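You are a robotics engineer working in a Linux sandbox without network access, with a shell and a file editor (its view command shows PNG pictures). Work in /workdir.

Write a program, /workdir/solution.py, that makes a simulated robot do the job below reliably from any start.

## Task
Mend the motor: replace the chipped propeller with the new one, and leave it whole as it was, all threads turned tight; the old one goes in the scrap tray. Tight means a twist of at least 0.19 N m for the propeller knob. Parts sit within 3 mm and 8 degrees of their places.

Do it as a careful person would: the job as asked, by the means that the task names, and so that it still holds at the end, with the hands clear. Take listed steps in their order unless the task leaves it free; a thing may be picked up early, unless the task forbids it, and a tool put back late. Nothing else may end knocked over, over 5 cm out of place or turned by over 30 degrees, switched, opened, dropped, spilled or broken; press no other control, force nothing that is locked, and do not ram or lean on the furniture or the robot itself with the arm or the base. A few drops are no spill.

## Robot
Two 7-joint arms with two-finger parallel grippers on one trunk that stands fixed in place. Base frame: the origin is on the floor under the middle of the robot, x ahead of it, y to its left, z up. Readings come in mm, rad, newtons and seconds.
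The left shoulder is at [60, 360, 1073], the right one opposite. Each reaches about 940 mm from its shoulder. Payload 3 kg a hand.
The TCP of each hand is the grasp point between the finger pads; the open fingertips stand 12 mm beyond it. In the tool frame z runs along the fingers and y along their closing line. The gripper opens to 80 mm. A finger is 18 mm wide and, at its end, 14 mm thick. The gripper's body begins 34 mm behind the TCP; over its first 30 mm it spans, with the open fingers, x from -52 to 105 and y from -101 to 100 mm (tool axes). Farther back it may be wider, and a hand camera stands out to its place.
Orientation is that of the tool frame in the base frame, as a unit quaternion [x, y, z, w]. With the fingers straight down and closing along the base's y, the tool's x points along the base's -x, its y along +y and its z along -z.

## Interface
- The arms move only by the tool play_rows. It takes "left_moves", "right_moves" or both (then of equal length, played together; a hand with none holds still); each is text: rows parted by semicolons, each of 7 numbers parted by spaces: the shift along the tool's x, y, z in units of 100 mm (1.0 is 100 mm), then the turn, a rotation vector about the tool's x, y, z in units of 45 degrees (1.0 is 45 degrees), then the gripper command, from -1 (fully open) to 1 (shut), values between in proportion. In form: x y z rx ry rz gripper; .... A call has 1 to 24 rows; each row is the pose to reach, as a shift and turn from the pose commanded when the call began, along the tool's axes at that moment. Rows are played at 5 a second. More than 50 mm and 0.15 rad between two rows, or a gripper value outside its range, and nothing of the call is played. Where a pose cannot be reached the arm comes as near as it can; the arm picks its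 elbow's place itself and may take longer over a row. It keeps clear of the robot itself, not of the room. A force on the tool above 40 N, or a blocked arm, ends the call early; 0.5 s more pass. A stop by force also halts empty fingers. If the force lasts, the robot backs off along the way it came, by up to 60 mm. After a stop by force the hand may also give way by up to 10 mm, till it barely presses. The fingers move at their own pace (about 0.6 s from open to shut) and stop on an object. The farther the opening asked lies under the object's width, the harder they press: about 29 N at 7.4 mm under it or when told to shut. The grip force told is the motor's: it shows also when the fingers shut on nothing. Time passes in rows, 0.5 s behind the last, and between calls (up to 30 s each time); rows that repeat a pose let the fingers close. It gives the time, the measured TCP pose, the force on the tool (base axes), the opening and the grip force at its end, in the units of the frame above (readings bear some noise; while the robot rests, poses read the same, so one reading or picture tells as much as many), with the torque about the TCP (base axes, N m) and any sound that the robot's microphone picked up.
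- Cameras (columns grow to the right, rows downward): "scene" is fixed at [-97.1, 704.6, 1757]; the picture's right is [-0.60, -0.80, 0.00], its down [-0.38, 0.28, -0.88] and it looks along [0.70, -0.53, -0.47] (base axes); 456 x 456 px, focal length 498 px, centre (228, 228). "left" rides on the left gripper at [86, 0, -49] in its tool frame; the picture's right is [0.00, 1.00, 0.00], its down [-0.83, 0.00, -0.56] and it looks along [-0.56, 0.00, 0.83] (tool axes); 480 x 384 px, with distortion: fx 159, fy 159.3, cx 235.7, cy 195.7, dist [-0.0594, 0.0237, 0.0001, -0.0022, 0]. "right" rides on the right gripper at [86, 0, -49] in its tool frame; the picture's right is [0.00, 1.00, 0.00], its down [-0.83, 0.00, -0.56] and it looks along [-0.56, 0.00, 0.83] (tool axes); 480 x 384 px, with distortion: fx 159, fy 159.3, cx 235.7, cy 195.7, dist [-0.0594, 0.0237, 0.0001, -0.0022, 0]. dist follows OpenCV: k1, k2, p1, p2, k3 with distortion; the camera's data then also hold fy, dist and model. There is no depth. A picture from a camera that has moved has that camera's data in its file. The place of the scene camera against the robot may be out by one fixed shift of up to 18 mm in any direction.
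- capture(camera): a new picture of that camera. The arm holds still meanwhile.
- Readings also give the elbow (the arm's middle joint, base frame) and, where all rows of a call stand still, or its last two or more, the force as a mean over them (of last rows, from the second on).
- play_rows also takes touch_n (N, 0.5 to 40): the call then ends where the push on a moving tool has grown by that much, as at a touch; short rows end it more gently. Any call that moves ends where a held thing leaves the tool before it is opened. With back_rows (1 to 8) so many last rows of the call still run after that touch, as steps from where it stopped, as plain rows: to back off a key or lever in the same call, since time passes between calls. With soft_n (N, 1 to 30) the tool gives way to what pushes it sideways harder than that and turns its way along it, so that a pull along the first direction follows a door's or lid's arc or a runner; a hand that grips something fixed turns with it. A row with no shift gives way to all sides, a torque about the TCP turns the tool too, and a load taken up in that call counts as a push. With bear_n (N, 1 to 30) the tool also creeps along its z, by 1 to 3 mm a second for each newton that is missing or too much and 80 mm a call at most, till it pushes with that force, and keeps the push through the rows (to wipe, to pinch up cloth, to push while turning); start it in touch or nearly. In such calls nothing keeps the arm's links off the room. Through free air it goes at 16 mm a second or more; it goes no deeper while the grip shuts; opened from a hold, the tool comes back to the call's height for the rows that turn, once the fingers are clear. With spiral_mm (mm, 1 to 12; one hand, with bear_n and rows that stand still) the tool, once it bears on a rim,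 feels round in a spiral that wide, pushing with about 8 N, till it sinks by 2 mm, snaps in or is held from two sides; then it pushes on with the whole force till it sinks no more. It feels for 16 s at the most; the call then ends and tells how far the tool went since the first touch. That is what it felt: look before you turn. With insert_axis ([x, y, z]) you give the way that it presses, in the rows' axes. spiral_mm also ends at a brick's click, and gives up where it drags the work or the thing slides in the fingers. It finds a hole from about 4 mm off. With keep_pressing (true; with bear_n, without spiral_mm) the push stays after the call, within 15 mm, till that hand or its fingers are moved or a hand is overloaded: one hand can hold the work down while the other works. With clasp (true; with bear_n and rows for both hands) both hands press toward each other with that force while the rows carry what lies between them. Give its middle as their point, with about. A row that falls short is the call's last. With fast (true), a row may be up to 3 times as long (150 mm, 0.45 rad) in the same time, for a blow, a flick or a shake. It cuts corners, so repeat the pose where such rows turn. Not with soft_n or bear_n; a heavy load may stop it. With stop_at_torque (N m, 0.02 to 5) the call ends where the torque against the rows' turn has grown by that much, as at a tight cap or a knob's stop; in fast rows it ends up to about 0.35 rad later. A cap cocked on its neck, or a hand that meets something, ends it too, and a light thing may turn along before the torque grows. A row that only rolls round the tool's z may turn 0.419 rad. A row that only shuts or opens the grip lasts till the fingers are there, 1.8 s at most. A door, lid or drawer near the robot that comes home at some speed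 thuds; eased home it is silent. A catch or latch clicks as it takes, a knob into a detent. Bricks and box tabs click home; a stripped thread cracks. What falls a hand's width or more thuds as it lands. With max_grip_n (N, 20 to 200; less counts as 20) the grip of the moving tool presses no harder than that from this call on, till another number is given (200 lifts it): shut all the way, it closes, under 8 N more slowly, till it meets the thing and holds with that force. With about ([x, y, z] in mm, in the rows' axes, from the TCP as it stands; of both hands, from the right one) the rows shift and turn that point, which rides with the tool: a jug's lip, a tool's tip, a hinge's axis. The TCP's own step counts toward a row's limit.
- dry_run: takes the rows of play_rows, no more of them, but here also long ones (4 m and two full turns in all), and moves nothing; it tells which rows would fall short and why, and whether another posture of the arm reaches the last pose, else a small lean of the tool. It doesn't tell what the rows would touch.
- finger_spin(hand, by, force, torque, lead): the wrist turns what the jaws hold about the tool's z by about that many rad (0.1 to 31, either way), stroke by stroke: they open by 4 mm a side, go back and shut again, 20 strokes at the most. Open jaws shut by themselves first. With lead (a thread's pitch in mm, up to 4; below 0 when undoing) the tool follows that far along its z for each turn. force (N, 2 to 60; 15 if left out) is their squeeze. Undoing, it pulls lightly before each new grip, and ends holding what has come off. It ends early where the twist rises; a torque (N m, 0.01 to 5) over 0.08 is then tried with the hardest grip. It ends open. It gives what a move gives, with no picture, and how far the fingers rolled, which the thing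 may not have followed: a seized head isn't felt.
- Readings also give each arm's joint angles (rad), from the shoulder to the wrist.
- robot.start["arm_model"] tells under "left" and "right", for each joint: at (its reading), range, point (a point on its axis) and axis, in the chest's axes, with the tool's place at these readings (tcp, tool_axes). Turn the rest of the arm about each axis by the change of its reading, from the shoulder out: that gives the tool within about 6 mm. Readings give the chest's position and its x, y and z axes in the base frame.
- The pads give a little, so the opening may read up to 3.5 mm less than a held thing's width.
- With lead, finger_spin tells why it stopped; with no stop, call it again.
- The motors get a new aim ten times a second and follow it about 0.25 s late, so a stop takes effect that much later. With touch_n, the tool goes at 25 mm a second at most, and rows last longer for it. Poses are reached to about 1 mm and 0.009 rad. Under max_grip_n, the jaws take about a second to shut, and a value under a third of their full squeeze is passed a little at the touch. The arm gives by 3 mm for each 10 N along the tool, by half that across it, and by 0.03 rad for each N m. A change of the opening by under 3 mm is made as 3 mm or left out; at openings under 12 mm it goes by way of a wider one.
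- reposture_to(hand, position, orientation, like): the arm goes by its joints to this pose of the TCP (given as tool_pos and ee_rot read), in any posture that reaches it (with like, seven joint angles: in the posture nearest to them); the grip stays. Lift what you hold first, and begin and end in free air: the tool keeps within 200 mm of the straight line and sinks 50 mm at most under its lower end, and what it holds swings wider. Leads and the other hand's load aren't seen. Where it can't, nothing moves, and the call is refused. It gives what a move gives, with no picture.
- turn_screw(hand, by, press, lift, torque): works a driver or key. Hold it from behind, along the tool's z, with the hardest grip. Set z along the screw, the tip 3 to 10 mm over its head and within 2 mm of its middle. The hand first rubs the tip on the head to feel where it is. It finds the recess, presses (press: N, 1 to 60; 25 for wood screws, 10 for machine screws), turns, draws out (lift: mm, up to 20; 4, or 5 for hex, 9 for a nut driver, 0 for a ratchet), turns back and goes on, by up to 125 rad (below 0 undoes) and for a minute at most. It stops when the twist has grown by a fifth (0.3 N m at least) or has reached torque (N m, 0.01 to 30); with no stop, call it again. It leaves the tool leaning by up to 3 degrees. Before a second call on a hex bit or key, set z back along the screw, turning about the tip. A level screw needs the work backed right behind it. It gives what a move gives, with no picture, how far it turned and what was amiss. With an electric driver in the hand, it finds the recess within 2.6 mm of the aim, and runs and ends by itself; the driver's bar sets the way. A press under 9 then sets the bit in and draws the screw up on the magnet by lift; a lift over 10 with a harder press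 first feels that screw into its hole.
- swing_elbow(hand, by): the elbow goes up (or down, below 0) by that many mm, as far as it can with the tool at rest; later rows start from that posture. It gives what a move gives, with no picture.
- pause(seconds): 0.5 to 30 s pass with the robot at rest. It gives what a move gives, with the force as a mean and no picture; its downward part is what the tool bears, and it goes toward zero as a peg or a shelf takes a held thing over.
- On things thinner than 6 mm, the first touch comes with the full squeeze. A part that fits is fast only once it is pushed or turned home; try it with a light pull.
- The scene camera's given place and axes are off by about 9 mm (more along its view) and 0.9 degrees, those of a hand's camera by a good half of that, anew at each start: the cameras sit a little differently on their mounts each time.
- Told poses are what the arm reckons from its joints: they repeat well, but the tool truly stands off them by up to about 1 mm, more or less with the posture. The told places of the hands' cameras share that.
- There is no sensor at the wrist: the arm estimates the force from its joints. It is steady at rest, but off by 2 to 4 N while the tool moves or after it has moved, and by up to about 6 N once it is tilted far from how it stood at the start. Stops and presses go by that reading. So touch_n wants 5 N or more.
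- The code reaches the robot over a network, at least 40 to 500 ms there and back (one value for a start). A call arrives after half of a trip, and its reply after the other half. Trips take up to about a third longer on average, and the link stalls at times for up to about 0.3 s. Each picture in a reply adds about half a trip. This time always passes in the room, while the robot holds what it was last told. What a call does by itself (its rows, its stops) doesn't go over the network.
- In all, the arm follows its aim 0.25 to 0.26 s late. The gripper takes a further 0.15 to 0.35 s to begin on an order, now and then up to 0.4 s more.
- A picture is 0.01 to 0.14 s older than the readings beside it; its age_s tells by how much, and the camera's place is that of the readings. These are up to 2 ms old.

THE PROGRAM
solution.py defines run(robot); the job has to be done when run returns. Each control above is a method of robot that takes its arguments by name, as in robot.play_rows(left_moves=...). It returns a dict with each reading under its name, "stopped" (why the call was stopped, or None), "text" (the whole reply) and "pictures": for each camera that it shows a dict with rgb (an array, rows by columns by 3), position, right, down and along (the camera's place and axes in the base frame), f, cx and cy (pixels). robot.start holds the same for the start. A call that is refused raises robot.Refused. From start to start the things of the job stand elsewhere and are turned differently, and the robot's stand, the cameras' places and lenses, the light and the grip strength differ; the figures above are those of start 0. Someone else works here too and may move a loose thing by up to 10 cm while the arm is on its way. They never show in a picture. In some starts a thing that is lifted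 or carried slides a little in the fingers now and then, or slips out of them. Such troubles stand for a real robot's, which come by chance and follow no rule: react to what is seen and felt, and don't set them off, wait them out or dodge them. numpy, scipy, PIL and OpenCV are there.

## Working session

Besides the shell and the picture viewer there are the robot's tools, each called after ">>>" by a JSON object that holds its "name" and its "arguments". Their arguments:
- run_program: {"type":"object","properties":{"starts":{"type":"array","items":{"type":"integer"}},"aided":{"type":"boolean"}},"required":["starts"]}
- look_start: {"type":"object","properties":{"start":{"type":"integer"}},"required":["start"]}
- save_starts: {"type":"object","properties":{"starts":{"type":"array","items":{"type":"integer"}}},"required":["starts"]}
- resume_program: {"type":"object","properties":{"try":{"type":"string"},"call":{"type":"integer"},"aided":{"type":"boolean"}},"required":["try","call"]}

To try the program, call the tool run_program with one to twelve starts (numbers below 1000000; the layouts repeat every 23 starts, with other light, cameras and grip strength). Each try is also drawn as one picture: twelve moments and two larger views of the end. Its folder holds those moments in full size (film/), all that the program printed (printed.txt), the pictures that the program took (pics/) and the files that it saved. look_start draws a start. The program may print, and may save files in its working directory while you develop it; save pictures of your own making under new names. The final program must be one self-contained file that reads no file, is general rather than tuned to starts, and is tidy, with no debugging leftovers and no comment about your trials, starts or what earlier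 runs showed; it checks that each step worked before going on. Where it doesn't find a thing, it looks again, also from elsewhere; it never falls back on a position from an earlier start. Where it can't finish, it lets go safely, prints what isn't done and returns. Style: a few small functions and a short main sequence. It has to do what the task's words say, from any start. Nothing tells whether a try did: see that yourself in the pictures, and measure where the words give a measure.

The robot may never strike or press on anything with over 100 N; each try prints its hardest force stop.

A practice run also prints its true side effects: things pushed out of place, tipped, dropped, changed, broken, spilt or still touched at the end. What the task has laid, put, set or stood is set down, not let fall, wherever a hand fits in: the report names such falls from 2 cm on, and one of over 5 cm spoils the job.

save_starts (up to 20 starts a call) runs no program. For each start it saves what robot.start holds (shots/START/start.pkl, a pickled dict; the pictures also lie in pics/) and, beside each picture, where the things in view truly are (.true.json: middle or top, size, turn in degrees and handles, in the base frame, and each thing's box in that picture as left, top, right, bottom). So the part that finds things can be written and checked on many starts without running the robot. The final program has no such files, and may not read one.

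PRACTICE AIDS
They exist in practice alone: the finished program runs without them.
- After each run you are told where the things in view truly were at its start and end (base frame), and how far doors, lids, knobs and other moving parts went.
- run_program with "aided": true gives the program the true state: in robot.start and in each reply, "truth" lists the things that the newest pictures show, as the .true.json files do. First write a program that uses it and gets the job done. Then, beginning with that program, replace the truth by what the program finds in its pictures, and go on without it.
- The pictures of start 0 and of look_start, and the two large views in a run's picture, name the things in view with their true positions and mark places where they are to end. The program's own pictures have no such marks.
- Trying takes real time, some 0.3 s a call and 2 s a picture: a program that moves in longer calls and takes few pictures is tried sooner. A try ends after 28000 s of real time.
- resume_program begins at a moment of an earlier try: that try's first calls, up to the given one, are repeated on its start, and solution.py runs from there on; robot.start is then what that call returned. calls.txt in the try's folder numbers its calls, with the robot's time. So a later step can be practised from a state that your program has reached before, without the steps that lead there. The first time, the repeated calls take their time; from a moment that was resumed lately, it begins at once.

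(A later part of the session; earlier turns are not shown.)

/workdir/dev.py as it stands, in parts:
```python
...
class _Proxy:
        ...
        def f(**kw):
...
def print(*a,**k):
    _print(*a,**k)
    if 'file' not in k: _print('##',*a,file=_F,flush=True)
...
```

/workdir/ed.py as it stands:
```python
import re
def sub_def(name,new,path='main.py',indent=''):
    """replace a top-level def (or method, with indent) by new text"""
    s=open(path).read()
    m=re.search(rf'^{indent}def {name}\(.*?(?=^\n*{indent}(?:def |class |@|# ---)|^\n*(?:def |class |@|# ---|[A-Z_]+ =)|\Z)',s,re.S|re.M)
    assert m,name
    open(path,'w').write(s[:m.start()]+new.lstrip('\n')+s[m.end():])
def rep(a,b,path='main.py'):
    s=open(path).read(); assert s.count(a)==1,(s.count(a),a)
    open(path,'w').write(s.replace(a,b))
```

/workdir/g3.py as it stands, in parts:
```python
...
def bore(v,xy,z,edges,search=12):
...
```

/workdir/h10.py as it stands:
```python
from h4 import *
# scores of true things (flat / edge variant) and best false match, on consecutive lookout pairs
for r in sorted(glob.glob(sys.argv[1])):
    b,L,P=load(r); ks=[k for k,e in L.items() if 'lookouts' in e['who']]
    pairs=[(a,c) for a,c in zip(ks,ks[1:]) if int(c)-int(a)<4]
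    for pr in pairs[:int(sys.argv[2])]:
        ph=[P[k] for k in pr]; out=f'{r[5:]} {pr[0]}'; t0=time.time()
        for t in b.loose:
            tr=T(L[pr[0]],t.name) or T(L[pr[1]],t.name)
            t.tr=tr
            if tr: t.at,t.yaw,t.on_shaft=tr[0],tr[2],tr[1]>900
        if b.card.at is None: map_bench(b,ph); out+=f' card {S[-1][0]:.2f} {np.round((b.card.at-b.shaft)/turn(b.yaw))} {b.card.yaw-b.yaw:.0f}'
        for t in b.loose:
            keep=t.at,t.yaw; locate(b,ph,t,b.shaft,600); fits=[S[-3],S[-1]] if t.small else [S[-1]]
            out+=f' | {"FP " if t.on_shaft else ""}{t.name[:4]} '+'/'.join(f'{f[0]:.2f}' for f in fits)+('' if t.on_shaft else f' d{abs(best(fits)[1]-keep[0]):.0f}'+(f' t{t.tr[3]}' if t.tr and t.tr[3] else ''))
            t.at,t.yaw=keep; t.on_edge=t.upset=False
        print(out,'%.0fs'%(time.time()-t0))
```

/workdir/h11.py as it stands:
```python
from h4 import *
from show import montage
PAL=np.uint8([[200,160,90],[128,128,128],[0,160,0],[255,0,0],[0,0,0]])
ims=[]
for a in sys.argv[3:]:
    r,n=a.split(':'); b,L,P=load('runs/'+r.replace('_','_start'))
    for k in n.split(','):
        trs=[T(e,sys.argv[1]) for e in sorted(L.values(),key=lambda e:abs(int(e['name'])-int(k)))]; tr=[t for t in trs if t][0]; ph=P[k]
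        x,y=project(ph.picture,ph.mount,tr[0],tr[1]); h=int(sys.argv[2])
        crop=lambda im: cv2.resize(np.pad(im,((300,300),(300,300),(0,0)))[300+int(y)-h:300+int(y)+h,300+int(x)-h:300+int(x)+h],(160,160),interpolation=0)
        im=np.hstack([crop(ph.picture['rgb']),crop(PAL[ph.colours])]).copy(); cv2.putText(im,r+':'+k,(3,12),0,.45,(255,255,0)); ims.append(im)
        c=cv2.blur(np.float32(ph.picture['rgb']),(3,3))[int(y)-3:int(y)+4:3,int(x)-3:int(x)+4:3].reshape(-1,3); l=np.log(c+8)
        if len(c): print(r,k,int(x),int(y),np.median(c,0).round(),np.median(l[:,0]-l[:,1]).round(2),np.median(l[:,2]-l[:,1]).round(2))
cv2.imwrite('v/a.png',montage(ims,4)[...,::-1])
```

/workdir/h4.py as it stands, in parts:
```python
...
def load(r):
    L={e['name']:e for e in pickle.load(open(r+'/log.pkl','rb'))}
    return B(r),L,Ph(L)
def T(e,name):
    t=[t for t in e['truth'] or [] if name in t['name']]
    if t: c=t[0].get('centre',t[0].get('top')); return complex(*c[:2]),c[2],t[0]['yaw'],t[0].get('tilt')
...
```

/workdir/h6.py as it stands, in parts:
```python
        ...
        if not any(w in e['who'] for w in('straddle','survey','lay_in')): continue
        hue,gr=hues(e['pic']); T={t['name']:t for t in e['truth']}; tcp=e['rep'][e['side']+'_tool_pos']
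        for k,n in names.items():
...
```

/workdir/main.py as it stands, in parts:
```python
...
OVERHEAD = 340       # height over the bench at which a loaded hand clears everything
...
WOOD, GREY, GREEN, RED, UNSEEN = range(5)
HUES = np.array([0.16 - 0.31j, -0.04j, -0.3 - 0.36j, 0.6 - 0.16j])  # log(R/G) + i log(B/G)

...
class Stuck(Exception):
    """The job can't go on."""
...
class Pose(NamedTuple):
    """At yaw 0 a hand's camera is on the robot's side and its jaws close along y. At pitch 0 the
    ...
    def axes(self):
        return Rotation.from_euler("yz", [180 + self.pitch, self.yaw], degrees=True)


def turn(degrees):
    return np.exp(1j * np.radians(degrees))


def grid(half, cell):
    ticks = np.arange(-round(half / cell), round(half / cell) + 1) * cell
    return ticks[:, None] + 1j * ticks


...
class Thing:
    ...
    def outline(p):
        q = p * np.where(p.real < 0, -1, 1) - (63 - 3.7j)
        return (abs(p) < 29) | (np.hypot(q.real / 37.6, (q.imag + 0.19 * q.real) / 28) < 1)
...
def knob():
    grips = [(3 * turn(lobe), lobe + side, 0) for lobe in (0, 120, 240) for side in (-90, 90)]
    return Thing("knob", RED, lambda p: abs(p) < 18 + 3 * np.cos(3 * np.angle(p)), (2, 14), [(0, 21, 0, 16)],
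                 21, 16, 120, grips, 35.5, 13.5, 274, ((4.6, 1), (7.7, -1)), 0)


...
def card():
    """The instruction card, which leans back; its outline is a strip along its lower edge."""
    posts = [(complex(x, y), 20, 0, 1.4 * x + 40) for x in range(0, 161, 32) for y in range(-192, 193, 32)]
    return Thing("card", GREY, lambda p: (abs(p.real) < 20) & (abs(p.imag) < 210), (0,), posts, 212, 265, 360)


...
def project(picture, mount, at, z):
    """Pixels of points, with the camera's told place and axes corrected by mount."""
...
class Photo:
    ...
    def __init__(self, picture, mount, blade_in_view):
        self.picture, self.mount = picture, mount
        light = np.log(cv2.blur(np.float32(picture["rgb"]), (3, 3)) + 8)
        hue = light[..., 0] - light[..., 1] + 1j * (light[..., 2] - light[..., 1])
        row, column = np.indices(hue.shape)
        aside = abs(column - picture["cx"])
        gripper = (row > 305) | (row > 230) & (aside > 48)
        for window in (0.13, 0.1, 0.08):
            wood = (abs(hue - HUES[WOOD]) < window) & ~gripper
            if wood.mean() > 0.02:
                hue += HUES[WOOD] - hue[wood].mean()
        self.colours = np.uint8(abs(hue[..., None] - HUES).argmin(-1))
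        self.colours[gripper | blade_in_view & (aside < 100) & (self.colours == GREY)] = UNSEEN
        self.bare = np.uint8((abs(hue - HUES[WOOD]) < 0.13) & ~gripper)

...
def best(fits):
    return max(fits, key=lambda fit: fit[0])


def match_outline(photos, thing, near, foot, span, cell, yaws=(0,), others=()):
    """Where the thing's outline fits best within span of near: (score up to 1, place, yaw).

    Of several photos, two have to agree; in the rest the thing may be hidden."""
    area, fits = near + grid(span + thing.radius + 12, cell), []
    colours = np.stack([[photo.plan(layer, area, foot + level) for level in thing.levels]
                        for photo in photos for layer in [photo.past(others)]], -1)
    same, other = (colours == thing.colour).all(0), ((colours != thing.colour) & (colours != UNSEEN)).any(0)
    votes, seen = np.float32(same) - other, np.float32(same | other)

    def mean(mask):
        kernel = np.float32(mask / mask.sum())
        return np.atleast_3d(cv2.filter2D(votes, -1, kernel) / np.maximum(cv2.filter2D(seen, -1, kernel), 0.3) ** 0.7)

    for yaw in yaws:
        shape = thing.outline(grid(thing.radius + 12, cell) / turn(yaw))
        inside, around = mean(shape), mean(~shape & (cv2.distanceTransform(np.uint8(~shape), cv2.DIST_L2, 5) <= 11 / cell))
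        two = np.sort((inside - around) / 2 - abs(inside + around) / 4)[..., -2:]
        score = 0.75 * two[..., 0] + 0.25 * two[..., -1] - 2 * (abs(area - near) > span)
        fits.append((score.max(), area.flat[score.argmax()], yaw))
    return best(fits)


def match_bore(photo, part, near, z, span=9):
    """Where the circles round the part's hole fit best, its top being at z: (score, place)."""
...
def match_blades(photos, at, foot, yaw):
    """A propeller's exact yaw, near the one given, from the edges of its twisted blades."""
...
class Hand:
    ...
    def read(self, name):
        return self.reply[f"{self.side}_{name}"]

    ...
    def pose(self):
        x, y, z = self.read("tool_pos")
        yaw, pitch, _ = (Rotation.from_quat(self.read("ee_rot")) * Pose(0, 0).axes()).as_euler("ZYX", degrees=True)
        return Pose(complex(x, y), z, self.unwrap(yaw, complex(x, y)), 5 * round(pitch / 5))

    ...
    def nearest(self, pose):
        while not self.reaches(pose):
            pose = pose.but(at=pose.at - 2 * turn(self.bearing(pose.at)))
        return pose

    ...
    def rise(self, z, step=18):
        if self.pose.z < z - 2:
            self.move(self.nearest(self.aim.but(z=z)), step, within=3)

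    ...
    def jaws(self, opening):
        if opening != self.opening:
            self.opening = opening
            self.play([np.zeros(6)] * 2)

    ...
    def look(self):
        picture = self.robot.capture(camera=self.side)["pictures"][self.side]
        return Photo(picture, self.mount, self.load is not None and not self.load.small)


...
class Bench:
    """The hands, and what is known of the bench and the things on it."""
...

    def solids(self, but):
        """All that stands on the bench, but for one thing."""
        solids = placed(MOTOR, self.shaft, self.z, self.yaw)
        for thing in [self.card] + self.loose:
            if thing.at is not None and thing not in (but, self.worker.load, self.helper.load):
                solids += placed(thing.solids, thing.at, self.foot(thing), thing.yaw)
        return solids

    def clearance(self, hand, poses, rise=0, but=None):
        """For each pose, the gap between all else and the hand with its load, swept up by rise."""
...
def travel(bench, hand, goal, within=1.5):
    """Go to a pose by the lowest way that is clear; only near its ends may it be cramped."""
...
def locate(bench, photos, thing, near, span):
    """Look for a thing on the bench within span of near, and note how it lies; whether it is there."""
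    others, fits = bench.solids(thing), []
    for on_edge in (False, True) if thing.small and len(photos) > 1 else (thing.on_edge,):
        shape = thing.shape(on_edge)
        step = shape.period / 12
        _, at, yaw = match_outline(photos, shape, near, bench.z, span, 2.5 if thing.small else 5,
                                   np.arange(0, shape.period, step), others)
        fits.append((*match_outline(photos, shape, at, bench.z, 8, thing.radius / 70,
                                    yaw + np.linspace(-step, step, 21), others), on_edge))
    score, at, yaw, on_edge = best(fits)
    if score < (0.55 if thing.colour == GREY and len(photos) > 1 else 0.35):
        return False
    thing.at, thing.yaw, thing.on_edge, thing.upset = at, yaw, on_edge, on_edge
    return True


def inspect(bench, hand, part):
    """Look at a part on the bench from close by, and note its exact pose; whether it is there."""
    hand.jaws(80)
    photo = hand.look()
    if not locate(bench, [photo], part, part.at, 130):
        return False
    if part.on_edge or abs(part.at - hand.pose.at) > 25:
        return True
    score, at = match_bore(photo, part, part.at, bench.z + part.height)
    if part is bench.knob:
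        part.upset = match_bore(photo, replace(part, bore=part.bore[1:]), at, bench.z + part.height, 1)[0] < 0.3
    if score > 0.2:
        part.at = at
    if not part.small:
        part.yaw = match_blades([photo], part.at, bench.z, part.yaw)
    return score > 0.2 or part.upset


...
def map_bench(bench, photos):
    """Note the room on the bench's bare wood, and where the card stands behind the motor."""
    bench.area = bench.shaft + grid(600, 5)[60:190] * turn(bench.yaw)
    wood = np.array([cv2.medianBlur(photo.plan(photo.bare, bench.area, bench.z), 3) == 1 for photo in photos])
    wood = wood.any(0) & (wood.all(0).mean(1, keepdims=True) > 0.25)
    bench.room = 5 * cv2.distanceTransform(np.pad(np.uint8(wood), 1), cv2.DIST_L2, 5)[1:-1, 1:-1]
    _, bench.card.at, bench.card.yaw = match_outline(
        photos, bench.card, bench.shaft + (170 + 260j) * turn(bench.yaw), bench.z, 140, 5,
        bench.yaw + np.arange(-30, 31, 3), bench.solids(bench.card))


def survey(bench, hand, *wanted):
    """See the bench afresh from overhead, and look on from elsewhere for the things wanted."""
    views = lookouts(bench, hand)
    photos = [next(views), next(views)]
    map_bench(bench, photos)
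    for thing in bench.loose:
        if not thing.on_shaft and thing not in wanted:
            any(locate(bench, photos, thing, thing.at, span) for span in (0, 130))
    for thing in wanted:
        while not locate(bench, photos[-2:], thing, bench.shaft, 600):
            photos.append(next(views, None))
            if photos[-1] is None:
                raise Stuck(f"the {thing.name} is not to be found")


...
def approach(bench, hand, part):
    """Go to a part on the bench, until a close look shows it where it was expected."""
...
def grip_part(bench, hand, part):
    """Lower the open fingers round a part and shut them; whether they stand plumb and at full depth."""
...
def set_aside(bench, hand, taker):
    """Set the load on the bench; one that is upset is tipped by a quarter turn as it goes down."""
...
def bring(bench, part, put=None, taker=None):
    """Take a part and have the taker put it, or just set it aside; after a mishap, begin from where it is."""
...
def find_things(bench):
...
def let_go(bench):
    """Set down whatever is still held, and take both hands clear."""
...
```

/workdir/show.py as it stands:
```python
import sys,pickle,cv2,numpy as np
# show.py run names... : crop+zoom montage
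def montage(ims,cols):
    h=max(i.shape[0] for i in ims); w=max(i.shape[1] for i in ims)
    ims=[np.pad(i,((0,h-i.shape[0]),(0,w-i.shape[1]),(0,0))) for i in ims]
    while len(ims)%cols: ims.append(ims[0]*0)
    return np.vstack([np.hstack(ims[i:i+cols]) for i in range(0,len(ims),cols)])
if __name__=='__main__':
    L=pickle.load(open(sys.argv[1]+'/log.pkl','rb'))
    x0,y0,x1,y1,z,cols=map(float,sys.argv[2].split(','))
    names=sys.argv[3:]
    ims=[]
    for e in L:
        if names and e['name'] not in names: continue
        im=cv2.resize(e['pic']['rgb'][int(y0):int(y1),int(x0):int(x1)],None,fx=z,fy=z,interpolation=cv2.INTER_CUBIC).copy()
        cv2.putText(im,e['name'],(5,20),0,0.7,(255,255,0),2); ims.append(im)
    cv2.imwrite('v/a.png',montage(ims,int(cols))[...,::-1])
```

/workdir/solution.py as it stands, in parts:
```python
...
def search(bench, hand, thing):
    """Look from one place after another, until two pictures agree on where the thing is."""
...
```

View /workdir/v/a.png

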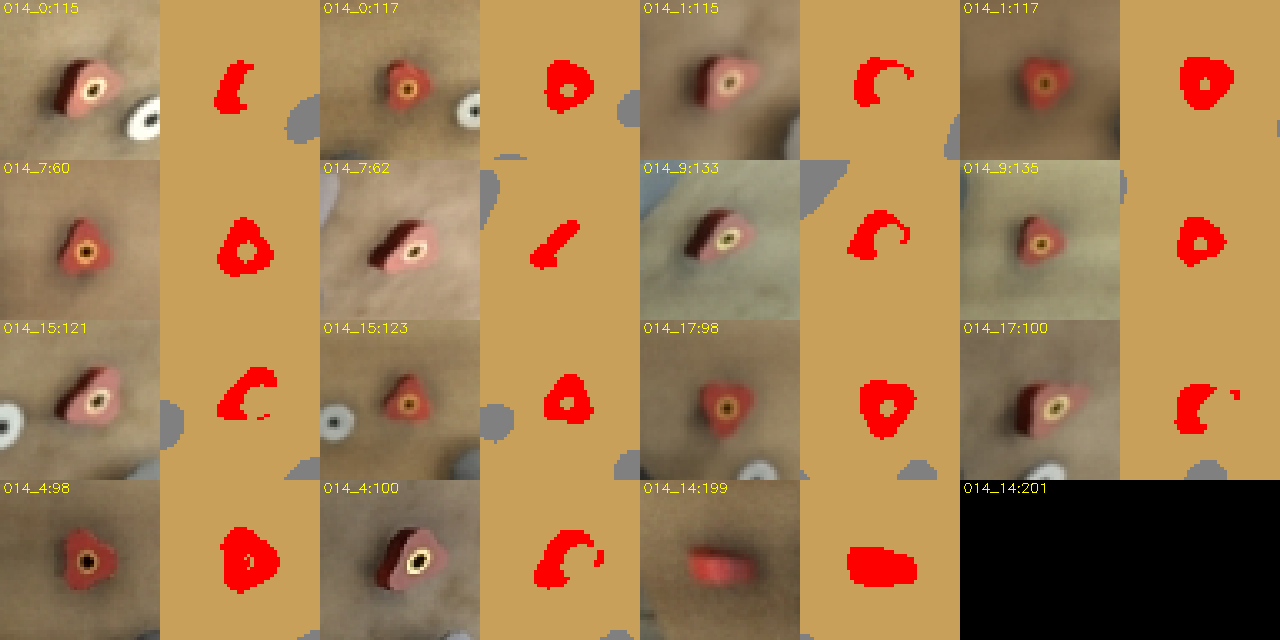

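```bash
cd /workdir && sed -i 's/-0.3 - 0.36j, 0.6 - 0.16j/-0.3 - 0.36j, 0.44 - 0.12j/' main.py && python3 h11.py chipped 60 014_0:115,117 014_1:115,117 014_5:102,104 014_9:133,135 014_15:121,123 014_17:98,100 014_19:101,103 014_14:105,107 014_10:117,119 014_6:111,113
```

```text
014_0 115 185 180 [81. 82. 77.] -0.0 -0.04
014_0 117 110 207 [88. 90. 93.] -0.03 0.0
014_1 115 207 162 [92. 91. 90.] 0.01 -0.01
014_1 117 106 181 [95. 94. 93.] 0.0 0.0
014_5 102 178 166 [109. 107. 103.] 0.03 -0.03
014_5 104 57 165 [120. 119. 117.] 0.02 -0.02
014_9 133 214 174 [73. 82. 86.] -0.11 0.04
014_9 135 113 189 [ 89. 102. 106.] -0.12 0.03
014_15 121 192 167 [80. 82. 78.] -0.02 -0.04
014_15 123 125 200 [81. 82. 79.] -0.02 -0.04
014_17 98 61 153 [ 90.  96. 102.] -0.06 0.06
014_17 100 184 148 [65. 67. 68.] -0.04 0.02
014_19 101 201 174 [81. 83. 84.] -0.02 0.01
014_19 103 80 165 [84. 87. 88.] -0.03 0.02
014_14 105 190 150 [85. 85. 87.] -0.01 0.01
014_14 107 57 140 [ 92.  98. 107.] -0.04 0.05
014_10 117 205 149 [117. 112. 104.] 0.04 -0.06
014_10 119 77 156 [104. 100.  95.] 0.04 -0.04
014_6 111 214 158 [101. 103. 101.] -0.02 -0.02
014_6 113 93 166 [102. 104. 103.] -0.02 -0.01
```

View /workdir/v/a.png

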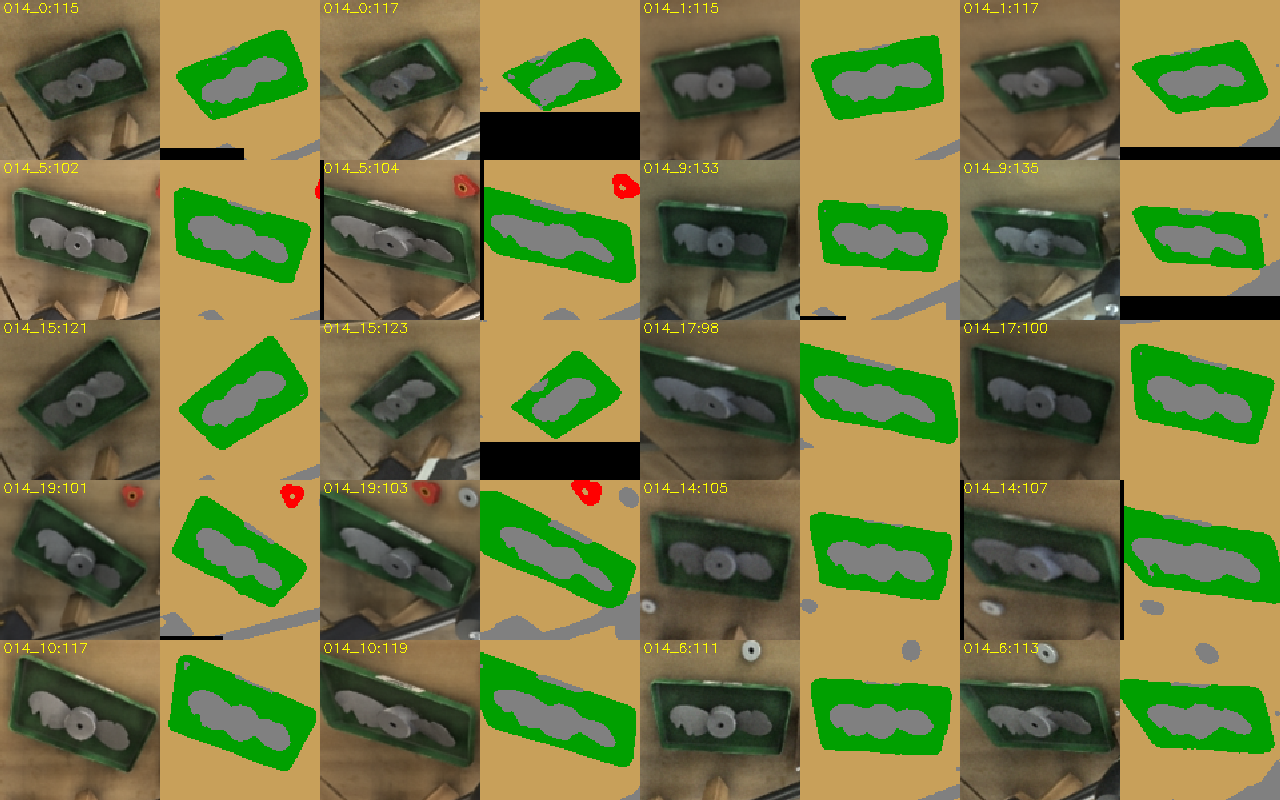

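```bash
cd /workdir && python3 - <<'E'
from ed import *
rep('''    def solids(self, but):
        """All that stands on the bench, but for one thing."""''','''    def solids(self, *but):
        """All that stands on the bench, but for some things."""''')
rep("thing not in (but, self.worker.load","thing not in (*but, self.worker.load")
rep("others, fits = bench.solids(thing), []","others, fits = bench.solids(thing, bench.tray), []")
rep("for y in range(-192, 193, 32)]","for y in range(-272, 273, 32)]")
rep("bench.shaft + (170 + 260j) * turn(bench.yaw), bench.z, 140, 5,","bench.shaft + (170 + 230j) * turn(bench.yaw), bench.z, 100, 5,")
E
python3 h10.py 'runs/014_*' 2
```

```text
014_start0 43 card 0.25 (200+136j) 9 | scra 0.88 d1 | new  0.62 d4 | FP chip 0.18 | FP knob 0.18/0.19 | FP wash 0.19/0.41 11s
014_start0 115 | scra 0.71 d4 | new  0.61 d1 | chip 0.39 d11 | knob 0.34/0.48 d10 | wash 0.83/0.53 d2 11s
014_start1 43 card 0.34 (133+168j) 0 | scra 0.87 d3 | new  0.73 d2 | FP chip 0.22 | FP knob 0.20/0.20 | FP wash 0.27/0.26 11s
014_start1 115 | scra 0.76 d1 | new  0.72 d2 | chip 0.44 d10 | knob 0.44/0.49 d13 | wash 0.92/0.50 d1 11s
014_start10 43 card 0.38 (182+155j) 9 | scra 0.79 d6 | new  0.40 d7 | FP chip 0.20 | FP knob 0.18/0.20 | FP wash 0.19/0.37 11s
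014_start10 117 | scra 0.70 d3 | new  0.43 d13 | chip 0.45 d7 | knob 0.61/0.52 d2 | wash 0.83/0.52 d4 10s
014_start14 43 card 0.45 (159+309j) -9 | scra 0.87 d3 | new  0.81 d2 | FP chip 0.15 | FP knob 0.18/0.19 | FP wash 0.16/0.20 11s
014_start14 105 | scra 0.71 d4 | new  0.80 d3 | chip 0.38 d10 | knob 0.19/0.19 d644 | wash 0.82/0.51 d3 10s
014_start15 43 card 0.31 (122+263j) 15 | scra 0.89 d3 | new  0.73 d3 | FP chip 0.13 | FP knob 0.20/0.19 | FP wash 0.18/0.17 11s
014_start15 121 | scra 0.75 d3 | new  0.69 d3 | chip 0.44 d1 | knob 0.45/0.52 d10 | wash 0.92/0.51 d2 10s
014_start17 43 card 0.22 (117+147j) 6 | scra 0.79 d4 | new  0.79 d1 | FP chip 0.21 | FP knob 0.27/0.26 | FP wash 0.21/0.19 11s
014_start17 98 | scra 0.70 d2 | new  0.79 d1 | chip 0.44 d8 | knob 0.39/0.43 d12 | wash 0.83/0.54 d1 10s
014_start19 43 card 0.46 (159+239j) -3 | scra 0.77 d4 | new  0.62 d9 | FP chip 0.12 | FP knob 0.18/0.20 | FP wash 0.19/0.27 11s
014_start19 101 | scra 0.66 d2 | new  0.62 d9 | chip 0.43 d11 | knob 0.69/0.55 d5 | wash 0.88/0.48 d0 10s
014_start4 43 card 0.21 (227+148j) 0 | scra 0.89 d2 | new  0.70 d2 | FP chip 0.27 | FP knob 0.18/0.19 | FP wash 0.18/0.13 11s
014_start4 98 | scra 0.82 d2 | new  0.70 d2 | chip 0.61 d2 | knob 0.39/0.48 d10 | wash 0.85/0.53 d5 10s
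014_start5 43 card 0.36 (219+266j) 3 | scra 0.80 d1 | new  0.49 d1 | FP chip 0.15 | FP knob 0.18/0.19 | FP wash 0.18/0.19 10s
014_start5 102 | scra 0.69 d3 | new  0.49 d2 | chip 0.43 d17 | knob 0.68/0.54 d3 | wash 0.90/0.50 d1 10s
014_start6 43 card 0.30 (121+272j) 18 | scra 0.75 d5 | new  0.66 d3 | FP chip 0.13 | FP knob 0.20/0.19 | FP wash 0.19/0.19 10s
014_start6 61 | scra 0.80 d3 | new  0.66 d4 | FP chip 0.13 | FP knob 0.77/0.47 | FP wash 0.19/0.19 10s
014_start7 43 card 0.19 (232+307j) 0 | scra 0.76 d7 | new  0.70 d2 | FP chip 0.20 | FP knob 0.18/0.19 | FP wash 0.17/0.35 10s
014_start7 60 | scra 0.75 d7 | new  0.70 d2 | FP chip 0.19 | knob 0.26/0.39 d8 | FP wash 0.19/0.18 10s
014_start9 43 card 0.34 (167+135j) -3 | scra 0.76 d3 | new  0.66 d1 | FP chip 0.15 | FP knob 0.18/0.18 | FP wash 0.17/0.25 10s
014_start9 133 | scra 0.70 d1 | new  0.65 d9 | chip 0.45 d12 | knob 0.31/0.33 d21 | wash 0.91/0.48 d2 9s
```

```bash
cd /workdir && python3 - <<'E'
from ed import *
rep("0.44 - 0.12j","0.47 - 0.12j")
rep('''        self.colours[gripper | blade''','''        for red in cv2.findContours(np.uint8(self.colours == RED), cv2.RETR_EXTERNAL, cv2.CHAIN_APPROX_SIMPLE)[0]:
            cv2.fillConvexPoly(self.colours, cv2.convexHull(red), RED)      # over brass and glare
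        self.colours[gripper | blade''')
rep('''        shape = thing.outline(grid(thing.radius + 12, cell) / turn(yaw))
        inside, around = mean(shape), mean(~shape & (cv2.distanceTransform(np.uint8(~shape), cv2.DIST_L2, 5) <= 11 / cell))
''','''        out = cell * cv2.distanceTransform(np.uint8(~thing.outline(grid(size, cell) / turn(yaw))), cv2.DIST_L2, 5)
        inside, around = mean(out == 0), mean((out > fringe) & (out <= fringe + 11))
''')
rep('''    area, fits = near + grid(span + thing.radius + 12, cell), []
''','''    fringe = min(thing.radius / 15, 5)
    size = thing.radius + fringe + 12
    area, fits = near + grid(span + size, cell), []
''')
sub_def('locate','''
def locate(bench, photos, thing, near, span, fallen=False):
    """Look for a thing on the bench within span of near, and note how it lies; whether it is there."""
    others, fits = bench.solids(thing, bench.tray), []
    for on_edge in (False, True) if fallen and thing.small else (thing.on_edge,):
        shape = thing.shape(on_edge)
        step = shape.period / 12
        _, at, yaw = match_outline(photos, shape, near, bench.z, span, 2.5 if thing.small else 5,
                                   np.arange(0, shape.period, max(step, 1)), others)
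        fits.append((*match_outline(photos, shape, at, bench.z, 8, thing.radius / 70,
                                    yaw + np.arange(-step, step), others), on_edge))
    score, at, yaw, on_edge = best(fits)
    if score < (0.48 if thing.colour == GREY and len(photos) > 1 else 0.35):
        return False
    thing.at, thing.yaw, thing.on_edge, thing.upset = at, yaw, on_edge, on_edge
    return True
''')
rep('''        while not locate(bench, photos[-2:], thing, bench.shaft, 600):
            photos.append(next(views, None))
            if photos[-1] is None:
                raise Stuck(f"the {thing.name} is not to be found")
''','''        while not locate(bench, photos, thing, bench.shaft, 600, fallen=True):
            photos.append(next(views, None))
            if photos[-1] is None:
                raise Stuck(f"the {thing.name} is not to be found")
        if thing.small:     # whether it stands on its edge shows best from straight above
            travel(bench, hand, hand.nearest(Pose(thing.at + 86, bench.z + OVERHEAD)), within=4)
            locate(bench, [hand.look()], thing, thing.at, 20, fallen=True)
''')
E
sed -i 's/locate(b,ph,t,b.shaft,600)/locate(b,ph,t,b.shaft,600,True)/' h10.py; python3 h10.py 'runs/014_*' 2
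```

```text
014_start0 43 card 0.30 (200+136j) 6 | scra 0.94 d1 | new  0.67 d6 | FP chip 0.20 | FP knob 0.18/0.19 | FP wash 0.21/0.43 10s
014_start0 115 | scra 0.72 d4 | new  0.64 d2 | chip 0.71 d3 | knob 0.86/0.62 d3 | wash 0.84/0.60 d2 9s
014_start1 43 card 0.37 (135+284j) 0 | scra 0.97 d3 | new  0.83 d2 | FP chip 0.19 | FP knob 0.21/0.21 | FP wash 0.30/0.28 10s
014_start1 115 | scra 0.79 d1 | new  0.84 d1 | chip 0.75 d3 | knob 0.89/0.63 d2 | wash 0.94/0.57 d1 10s
014_start10 43 card 0.45 (187+144j) 9 | scra 0.96 d6 | new  0.45 d8 | FP chip 0.25 | FP knob 0.18/0.21 | FP wash 0.20/0.40 10s
014_start10 117 | scra 0.75 d3 | new  0.46 d12 | chip 0.65 d1 | knob 0.87/0.56 d3 | wash 0.83/0.59 d4 9s
014_start14 43 card 0.55 (164+315j) -9 | scra 0.94 d4 | new  0.84 d2 | FP chip 0.18 | FP knob 0.19/0.20 | FP wash 0.17/0.20 9s
014_start14 105 | scra 0.73 d2 | new  0.84 d3 | chip 0.71 d2 | knob 0.23/0.20 d4 | wash 0.89/0.59 d3 9s
014_start15 43 card 0.37 (123+273j) 15 | scra 0.97 d3 | new  0.85 d2 | FP chip 0.16 | FP knob 0.21/0.19 | FP wash 0.18/0.18 10s
014_start15 121 | scra 0.76 d4 | new  0.83 d3 | chip 0.84 d2 | knob 0.95/0.64 d5 | wash 0.93/0.59 d2 9s
014_start17 43 card 0.24 (117+152j) 3 | scra 0.96 d4 | new  0.83 d2 | FP chip 0.25 | FP knob 0.29/0.28 | FP wash 0.23/0.19 10s
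014_start17 98 | scra 0.74 d2 | new  0.84 d1 | chip 0.68 d3 | knob 0.92/0.61 d3 | wash 0.84/0.61 d1 10s
014_start19 43 card 0.52 (163+244j) -3 | scra 0.94 d4 | new  0.68 d9 | FP chip 0.19 | FP knob 0.20/0.21 | FP wash 0.20/0.28 10s
014_start19 101 | scra 0.71 d4 | new  0.68 d7 | chip 0.59 d3 | knob 0.86/0.54 d4 | wash 0.89/0.57 d0 10s
014_start4 43 card 0.24 (227+148j) -3 | scra 0.98 d0 | new  0.80 d2 | FP chip 0.33 | FP knob 0.18/0.20 | FP wash 0.18/0.14 10s
014_start4 98 | scra 0.86 d2 | new  0.79 d2 | chip 0.91 d2 | knob 0.89/0.60 d3 | wash 0.86/0.60 d5 10s
014_start5 43 card 0.45 (224+271j) 3 | scra 0.94 d3 | new  0.53 d1 | FP chip 0.22 | FP knob 0.20/0.20 | FP wash 0.18/0.20 10s
014_start5 102 | scra 0.73 d3 | new  0.53 d2 | chip 0.57 d5 | knob 0.84/0.55 d4 | wash 0.91/0.58 d1 10s
014_start6 43 card 0.37 (122+282j) 18 | scra 0.98 d2 | new  0.81 d2 | FP chip 0.14 | FP knob 0.21/0.20 | FP wash 0.19/0.20 10s
014_start6 61 | scra 0.98 d3 | new  0.81 d2 | FP chip 0.14 | FP knob 0.86/0.54 | FP wash 0.19/0.20 10s
014_start7 43 card 0.25 (234+257j) 0 | scra 0.92 d6 | new  0.80 d3 | FP chip 0.25 | FP knob 0.18/0.20 | FP wash 0.18/0.36 10s
014_start7 60 | scra 0.92 d5 | new  0.82 d4 | FP chip 0.24 | knob 0.62/0.67 d7 | FP wash 0.21/0.19 10s
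014_start9 43 card 0.36 (167+135j) -3 | scra 0.95 d4 | new  0.70 d2 | FP chip 0.25 | FP knob 0.19/0.18 | FP wash 0.18/0.26 10s
014_start9 133 | scra 0.72 d1 | new  0.75 d4 | chip 0.62 d2 | knob 0.89/0.62 d8 | wash 0.92/0.58 d2 10s
```

```bash
cd /workdir && cat > h12.py <<'E'
from h4 import *
# close looks: outline score, bore score, outer-ring score
for r in sorted(glob.glob(sys.argv[1])):
    b,L,P=load(r); out=r[5:]
    for k,e in L.items():
        if not re.search('straddle|inspect',e['who']): continue
        tp=e['rep'][e['side']+'_tool_pos']; at=complex(*tp[:2])
        for t in b.loose:
            tr=t.tr=T(e,t.name)
            if tr: t.at,t.yaw,t.on_shaft=tr[0],tr[2],tr[1]>900
        t=min([t for t in b.loose[1:] if t.tr],key=lambda t:abs(t.at-at)); tr=t.tr
        locate(b,[P[k]],t,at,130,True); fits=[S[-3],S[-1]] if t.small else [S[-1]]
        s,p=match_bore(P[k],t,fits[0][1],b.z+t.height)
        out+=f'\n   {k} {t.name[:4]} t{tr[3]} '+'/'.join(f'{f[0]:.2f}' for f in fits)+f' d{abs(fits[0][1]-p):.1f} y{(fits[0][2]-tr[2]+t.period/2)%t.period-t.period/2:.0f} bore {s:.2f}'
        if t is b.knob: out+=' ring %.2f'%match_bore(P[k],replace(t,bore=t.bore[1:]),p,b.z+16,1)[0]
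        t.on_edge=False
    print(out.replace('\n  ',' |'))
E
python3 h12.py 'runs/01[34]_*'
```

```text
013_start2 | 107 new  t0 0.91 d3.6 y1 bore 0.74 | 146 wash t0 0.92/0.83 d1.0 y-0 bore 0.73 | 174 knob t0 0.93/0.73 d0.6 y1 bore 0.66 ring 0.52
013_start3 | 108 new  t0 0.92 d4.2 y1 bore 0.78 | 152 new  t0 0.77 d6.2 y2 bore 0.79 | 191 wash t0 0.98/0.78 d1.4 y-0 bore 0.78 | 193 wash t0 0.87/0.79 d0.4 y-0 bore 0.75 | 195 wash t0 0.96/0.80 d1.0 y-0 bore 0.77 | 219 knob t0 0.94/0.72 d1.1 y2 bore 0.64 ring 0.50
014_start0 | 101 chip t0 0.49 d6.0 y-3 bore 0.78
014_start1 | 99 chip t0 0.89 d5.1 y1 bore 0.69 | 125 new  t0 0.90 d3.6 y2 bore 0.89 | 144 new  t0 0.91 d4.3 y2 bore 0.85 | 179 wash t0 0.92/0.82 d0.2 y-0 bore 0.64 | 196 wash t0 0.39/0.52 d1.9 y-0 bore 0.54
014_start10 | 125 new  t0 0.90 d3.1 y2 bore 0.75 | 128 new  t0 0.91 d2.2 y2 bore 0.77 | 149 new  t0 0.62 d6.2 y2 bore 0.89 | 183 wash t0 0.93/0.80 d0.4 y-0 bore 0.70 | 213 knob t0 0.91/0.72 d0.6 y-1 bore 0.70 ring 0.56
014_start14 | 111 new  t0 0.83 d5.2 y3 bore 0.63 | 119 new  t0 0.82 d1.7 y2 bore 0.49 | 154 wash t0 0.94/0.70 d1.3 y-0 bore 0.56 | 188 knob t0 0.95/0.72 d0.8 y0 bore 0.53 ring 0.48 | 205 knob t90 0.64/0.80 d9.0 y47 bore 0.08 ring 0.05 | 213 knob t90 0.65/0.79 d9.0 y-25 bore 0.06 ring -0.08 | 221 knob t90 0.62/0.80 d9.0 y45 bore 0.13 ring 0.05 | 229 knob t90 0.62/0.82 d6.4 y46 bore 0.07 ring 0.06 | 237 knob t90 0.65/0.79 d6.4 y45 bore 0.08 ring 0.04 | 252 knob t90 0.61/0.82 d6.8 y-36 bore 0.06 ring 0.06 | 260 knob t90 0.65/0.79 d8.9 y48 bore 0.11 ring 0.06 | 268 knob t90 0.71/0.62 d6.7 y-45 bore 0.08 ring 0.06 | 276 knob t90 0.60/0.80 d8.9 y-36 bore 0.10 ring 0.02 | 284 knob t90 0.60/0.81 d9.0 y43 bore 0.09 ring 0.01 | 296 knob t90 0.65/0.79 d8.9 y47 bore 0.10 ring 0.04 | 304 knob t90 0.63/0.82 d9.0 y46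 bore 0.07 ring -0.00
014_start15 | 103 chip t0 0.87 d3.5 y2 bore 0.74 | 130 new  t0 0.83 d3.4 y2 bore 0.70 | 165 wash t0 0.99/0.77 d0.6 y-0 bore 0.50 | 194 knob t0 0.94/0.72 d0.7 y0 bore 0.51 ring 0.44
014_start17 | 105 new  t0 0.86 d4.8 y0 bore 0.65 | 141 wash t0 0.86/0.81 d0.8 y-0 bore 0.66 | 169 knob t0 0.93/0.72 d0.2 y0 bore 0.55 ring 0.46
014_start19 | 108 new  t0 0.87 d7.3 y-1 bore 0.65 | 110 new  t0 0.90 d1.8 y1 bore 0.57 | 129 new  t0 0.59 d6.6 y2 bore 0.81 | 145 new  t0 0.60 d5.6 y3 bore 0.78 | 179 wash t0 0.91/0.82 d1.2 y-0 bore 0.70 | 207 knob t0 0.97/0.74 d0.4 y1 bore 0.62 ring 0.52
014_start4 | 104 new  t0 0.90 d5.3 y2 bore 0.85 | 138 wash t0 0.97/0.79 d0.0 y-0 bore 0.77 | 167 knob t0 0.94/0.73 d0.6 y1 bore 0.60 ring 0.47
014_start5 | 108 new  t0 0.13 d3.2 y2 bore 0.72 | 118 new  t0 0.64 d4.5 y2 bore 0.76 | 138 new  t0 0.52 d9.0 y-2 bore 0.00 | 209 wash t0 0.94/0.83 d1.2 y-0 bore 0.87 | 235 knob t0 0.93/0.72 d0.6 y-1 bore 0.76 ring 0.58 | 237 knob t0 0.95/0.73 d1.0 y0 bore 0.73 ring 0.55 | 239 knob t0 0.93/0.72 d0.6 y-1 bore 0.76 ring 0.59 | 241 knob t0 0.94/0.73 d0.9 y1 bore 0.74 ring 0.57 | 245 knob t0 0.93/0.72 d0.4 y-1 bore 0.77 ring 0.59 | 254 knob t0 0.95/0.74 d0.8 y1 bore 0.71 ring 0.56 | 256 knob t0 0.93/0.72 d0.8 y-1 bore 0.75 ring 0.57 | 258 knob t0 0.95/0.73 d0.8 y-1 bore 0.71 ring 0.55 | 260 knob t0 0.92/0.72 d0.6 y-1 bore 0.77 ring 0.59 | 262 knob t0 0.95/0.73 d0.8 y0 bore 0.70 ring 0.55 | 271 knob t0 0.93/0.72 d0.4 y-1 bore 0.76 ring 0.59 | 273 knob t0 0.94/0.73 d1.0 y1 bore 0.72 ring 0.56 | 276 knob t0 0.93/0.72 d0.9 y-1 bore 0.77 ring 0.60 | 278 knob t0 0.95/0.74 d0.9 y0 bore 0.73 ring 0.57 | 280 knob t0 0.93/0.72 d0.7 y-1 bore 0.78 ring 0.59 | 288 knob t0 0.92/0.72 d0.6 y-1 bore 0.77 ring 0.59 | 290 knob t0 0.95/0.73 d1.1 y0 bore 0.72 ring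 0.56 | 293 knob t0 0.92/0.72 d0.8 y-1 bore 0.77 ring 0.58 | 297 knob t0 0.94/0.73 d1.0 y-1 bore 0.73 ring 0.57 | 299 knob t0 0.92/0.72 d0.6 y-1 bore 0.76 ring 0.58 | 307 knob t0 0.92/0.72 d0.6 y-1 bore 0.77 ring 0.58 | 311 knob t0 0.94/0.73 d1.0 y-1 bore 0.71 ring 0.55 | 313 knob t0 0.92/0.72 d0.4 y-1 bore 0.78 ring 0.59 | 315 knob t0 0.95/0.73 d1.2 y1 bore 0.73 ring 0.56 | 317 knob t0 0.93/0.72 d0.7 y-1 bore 0.76 ring 0.58 | 325 knob t0 0.93/0.72 d0.6 y-1 bore 0.78 ring 0.60 | 327 knob t0 0.95/0.74 d1.1 y-1 bore 0.72 ring 0.55 | 330 knob t0 0.93/0.72 d0.6 y-1 bore 0.78 ring 0.59 | 333 knob t0 0.94/0.73 d0.8 y-1 bore 0.71 ring 0.55 | 335 knob t0 0.93/0.72 d0.7 y-1 bore 0.78 ring 0.59 | 343 knob t0 0.93/0.72 d0.4 y-1 bore 0.77 ring 0.59 | 345 knob t0 0.93/0.73 d1.2 y-1 bore 0.71 ring 0.56 | 347 knob t0 0.92/0.72 d0.4 y-1 bore 0.78 ring 0.59 | 349 knob t0 0.95/0.74 d1.0 y0 bore 0.72 ring 0.55 | 351 knob t0 0.94/0.72 d0.7 y-1 bore 0.77 ring 0.59 | 359 knob t0 0.93/0.72 d0.4 y-1 bore 0.76 ring 0.59 | 361 knob t0 0.96/0.74 d1.1 y1 bore 0.72 ring 0.56 | 363 knob t0 0.92/0.72 d0.9 y-1 bore 0.76 ring 0.58 | 365 knob t0 0.95/0.74 d0.9 y0 bore 0.72 ring 0.55 | 369 knob t0 0.93/0.72 d0.6 y-1 bore 0.76 ring 0.59 | 377 knob t0 0.93/0.72 d0.7 y-1 bore 0.76 ring 0.60 | 379 knob t0 0.95/0.73 d0.8 y0 bore 0.72 ring 0.56 | 382 knob t0 0.91/0.72 d0.4 y-9 bore 0.77 ring 0.59 | 385 knob t0 0.94/0.74 d1.1 y0 bore 0.72 ring 0.56 | 387 knob t0 0.92/0.72 d0.6 y-1 bore 0.77 ring 0.61Traceback (most recent call last):
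  File "/workdir/h12.py", line 11, in <module>
    t=min([t for t in b.loose[1:] if t.tr],key=lambda t:abs(t.at-at)); tr=t.tr
ValueError: min() iterable argument is empty
```

```bash
cd /workdir && python3 - <<'E'
from ed import *
sub_def('inspect','''
def inspect(bench, hand, part):
    """Look at a part on the bench from close by, and note its exact pose; whether it is there."""
    hand.jaws(80)
    photo, top = hand.look(), bench.z + part.height
    score, at = match_bore(photo, part, part.at, top, 16)
    if score < 0.3 or part.on_edge:
        if not locate(bench, [photo], part, part.at, 130):
            return False
    else:
        locate(bench, [photo], part, at, 0)
        part.at, part.yaw = at, part.yaw if part.small else match_blades([photo], at, bench.z, part.yaw)
    if part is bench.knob:      # only its top has the brass ring
        part.upset |= match_bore(photo, replace(part, bore=part.bore[1:]), part.at, top, 2)[0] < 0.25
    return True
''')
E
sed -i 's/        t=min(\[t for t in b.loose\[1:\] if t.tr\]/        if not any(t.tr for t in b.loose[1:]): continue\n&/' h12.py;  python3 h12.py 'runs/014_start[679]'
cat > dev.py <<'E'


# ================= practice logging (not in the final program)
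import pickle as _pk, sys as _sys, traceback as _tb, time as _tm
_LOG=[]; _F=open('trace.txt','w'); _T={}; _B=[]
def _p(*a): print(*a,file=_F,flush=True)
def _c(p): return 'None' if p is None else f'({p.real:.1f},{p.imag:.1f})'
def _tr(name):
    t=[v for k,v in _T.items() if name in k]
    return f"T{t[0].get('centre',t[0].get('top'))} y{t[0]['yaw']} t{t[0].get('tilt')}" if t else ''
class _Proxy:
    def __init__(s,r): s.r=r; s.start=r.start; s.Refused=r.Refused; s.n=0; s.last=r.start
    def __getattr__(s,name):
        def f(**kw):
            rep=getattr(s.r,name)(**kw); s.n+=1
            for t in rep.get('truth') or []: _T[t['name']]=t
            st=[fr.name for fr in _tb.extract_stack() if fr.name in globals() and fr.name[0]!='_' and fr.name not in('run','bring')]
            who='/'.join(st[-2:])
            if name=='dry_run': _p(s.n,who,rep['text']); return rep
            if name=='capture':
                _LOG.append(dict(name=f'{s.n}',who=who,side=kw['camera'],pic=rep['pictures'][kw['camera']],truth=rep.get('truth'),rep={k:v for k,v in s.last.items() if k!='pictures'}))
                _p(s.n,who,'capture',kw['camera']); return rep
            s.last=rep; h=kw.get('hand') or ('left' if 'left_moves' in kw else 'right')
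            y,pi,ro=(Rotation.from_quat(rep[h+'_ee_rot'])*Pose(0,0).axes()).as_euler('ZYX',degrees=True)
            ex=[l[:130] for l in rep['text'].split('\n') if not l.startswith(('left_','right_','chest','clock','left joints','right joints','stops so far','head pan'))]
            ex=['touch' if 'changed by as much' in l else l for l in ex]
            ld=[x.load for x in _B[0].hands if x.side==h][0] if _B else None
            _p(s.n,who,h[0],f"t{rep['clock']:.0f}",rep[h+'_tool_pos'],f"y{y:.1f}"+(f' p{pi:.0f}' if abs(pi)>1.5 else '')+(f' r{ro:.0f}' if abs(ro)>1.5 else ''),'F',rep[h+'_force'],'Tz',rep[h+'_ft_torque'][2],'w',rep[h+'_width'],rep[h+'_grasp_force'],' '.join(f'{k}={v}' for k,v in kw.items() if k in('touch_n','bear_n','spiral_mm','stop_at_torque','torque')),ex or '',_tr(ld.name) if ld else _tr('knob') if name=='finger_spin' else '')
            return rep
        return f
def _wrap(name,say):
    f=globals()[name]
    def _g(*a,**k):
        del _S[:],_SB[:]
        r=f(*a,**k); _p('  >',name,say(r,*a)); return r
    globals()[name]=_g
_S=[]; _SB=[]; _SA=[]
_mo=match_outline
def match_outline(*a,**k):
    r=_mo(*a,**k); _S.append(round(float(r[0]),2)); return r
_mb=match_bore
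def match_bore(*a,**k):
    r=_mb(*a,**k); _SA.append(round(float(r[0]),2)); return r
def _st(t): return f'{_c(t.at)} y{t.yaw:.1f}'+' EDGE'*bool(t.on_edge)+' UPSET'*bool(t.upset)+' '+_tr(t.name)
_wrap('locate',lambda r,b,ph,t,near,span:f'{t.name} {r} n{len(ph)} s{span} {_S[1::2]} {_st(t)}')
_wrap('inspect',lambda r,b,h,t:f'{t.name} {r} bore {_SA[-1-(t is b.knob):]} {_st(t)}')
_wrap('spot_motor',lambda r,b:f'{_c(b.shaft)} {b.z} {b.worker.side} {_tr("chipped")}')
_wrap('sight_knob',lambda r,b,h,*a:f'{h.side} n={r} {_c(b.shaft)} {b.z:.1f} mount {h.mount[:3].round(1)} {np.degrees(h.mount[3:]).round(2)} res {[round(float(np.linalg.norm(project(p.picture,h.mount,b.shaft,b.z+290)-u)),2) for p,u in h.sights]}')
_wrap('find_things',lambda r,b:f'{_c(b.shaft)} z {b.z:.1f} old {b.old.yaw} knob {b.knob.yaw} {_tr("chipped")}')
_wrap('see_hole',lambda r,h:f'bore {_SA[-1]:.2f} offset {_c(r)} {_tr(h.load.name)}')
_wrap('probe',lambda r,b,t,*a:f'{t.name} proud {t.proud:.1f}')
_wrap('hover',lambda r,b,h,t:f'{t.name} {_c(r.at)} y{r.yaw:.0f} p{r.pitch} gap {b.clearance(h,[r],40,but=t)[0]:.0f}')
_bi=Bench.__init__
def _init(s,r): _bi(s,r); _B.append(s)
Bench.__init__=_init
_print=print
def print(*a,**k):
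    _print(*a,**k)
    if 'file' not in k: _print('##',*a,file=_F,flush=True)
_run=run
def run(robot):
    try: _run(_Proxy(robot))
    finally:
        b=_B[0]; _p('cpu',_tm.process_time())
        for e in _LOG: e['mount']=([h.mount for h in b.hands if h.side==e['side']]+[np.zeros(6)])[0]
        _pk.dump(_LOG,open('log.pkl','wb'))
        _pk.dump(dict(z=b.z,shaft=b.shaft,yaw=b.yaw,area=b.area,room=b.room,worker=b.worker.side,mounts=[h.mount for h in b.hands]),open('bench.pkl','wb'))
E
cat > x1.py <<'E'


def run(robot):
    """practice: tip the knob twice on purpose so that it lies upside down, then do the rest of the job"""
    bench = Bench(robot)
    try:
        find_things(bench)
        bring(bench, bench.knob)
        hand, part = bench.worker, bench.knob
        for k in range(2):
            approach(bench, hand, part)
            if part.upset and not part.on_edge:
                break
            part.upset = True
            grip_part(bench, hand, part)
            hand.rise(hand.pose.z + 40, 10)
            set_aside(bench, hand, hand)
            robot.capture(camera="scene")
            survey(bench, hand, part)
            print("tipped", k)
        bring(bench, bench.knob, fit_knob)
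        print("all done")
    except (Mishap, Stuck, robot.Refused) as trouble:
        print("Stopped", trouble)
    let_go(bench)
E
cat main.py x1.py dev.py > solution.py; python3 -c "import ast;ast.parse(open('solution.py').read())"; python3 -m pyflakes main.py 2>/dev/null
```

```text
014_start6 | 118 new  t0 0.87 d4.0 y-1 bore 0.82 | 147 wash t0 0.98/0.80 d0.8 y-0 bore 0.74 | 178 knob t180 0.95/0.74 d1.2 y0 bore 0.34 ring 0.13
014_start7 | 69 knob t0 0.87/0.71 d0.4 y0 bore 0.57 ring 0.48 | 121 chip t0 0.90 d5.7 y0 bore 0.73 | 159 chip t0 0.89 d4.2 y1 bore 0.71 | 181 chip t8 0.67 d9.0 y8 bore 0.64
014_start9 | 117 chip t0 0.79 d0.8 y2 bore 0.78 | 146 new  t0 0.85 d3.5 y-1 bore 0.79 | 204 wash t0 0.92/0.81 d0.2 y-0 bore 0.76 | 231 knob t0 0.93/0.72 d0.4 y-2 bore 0.57 ring 0.43 | 247 knob t0 0.95/0.73 d0.4 y-3 bore 0.74 ring 0.57
```

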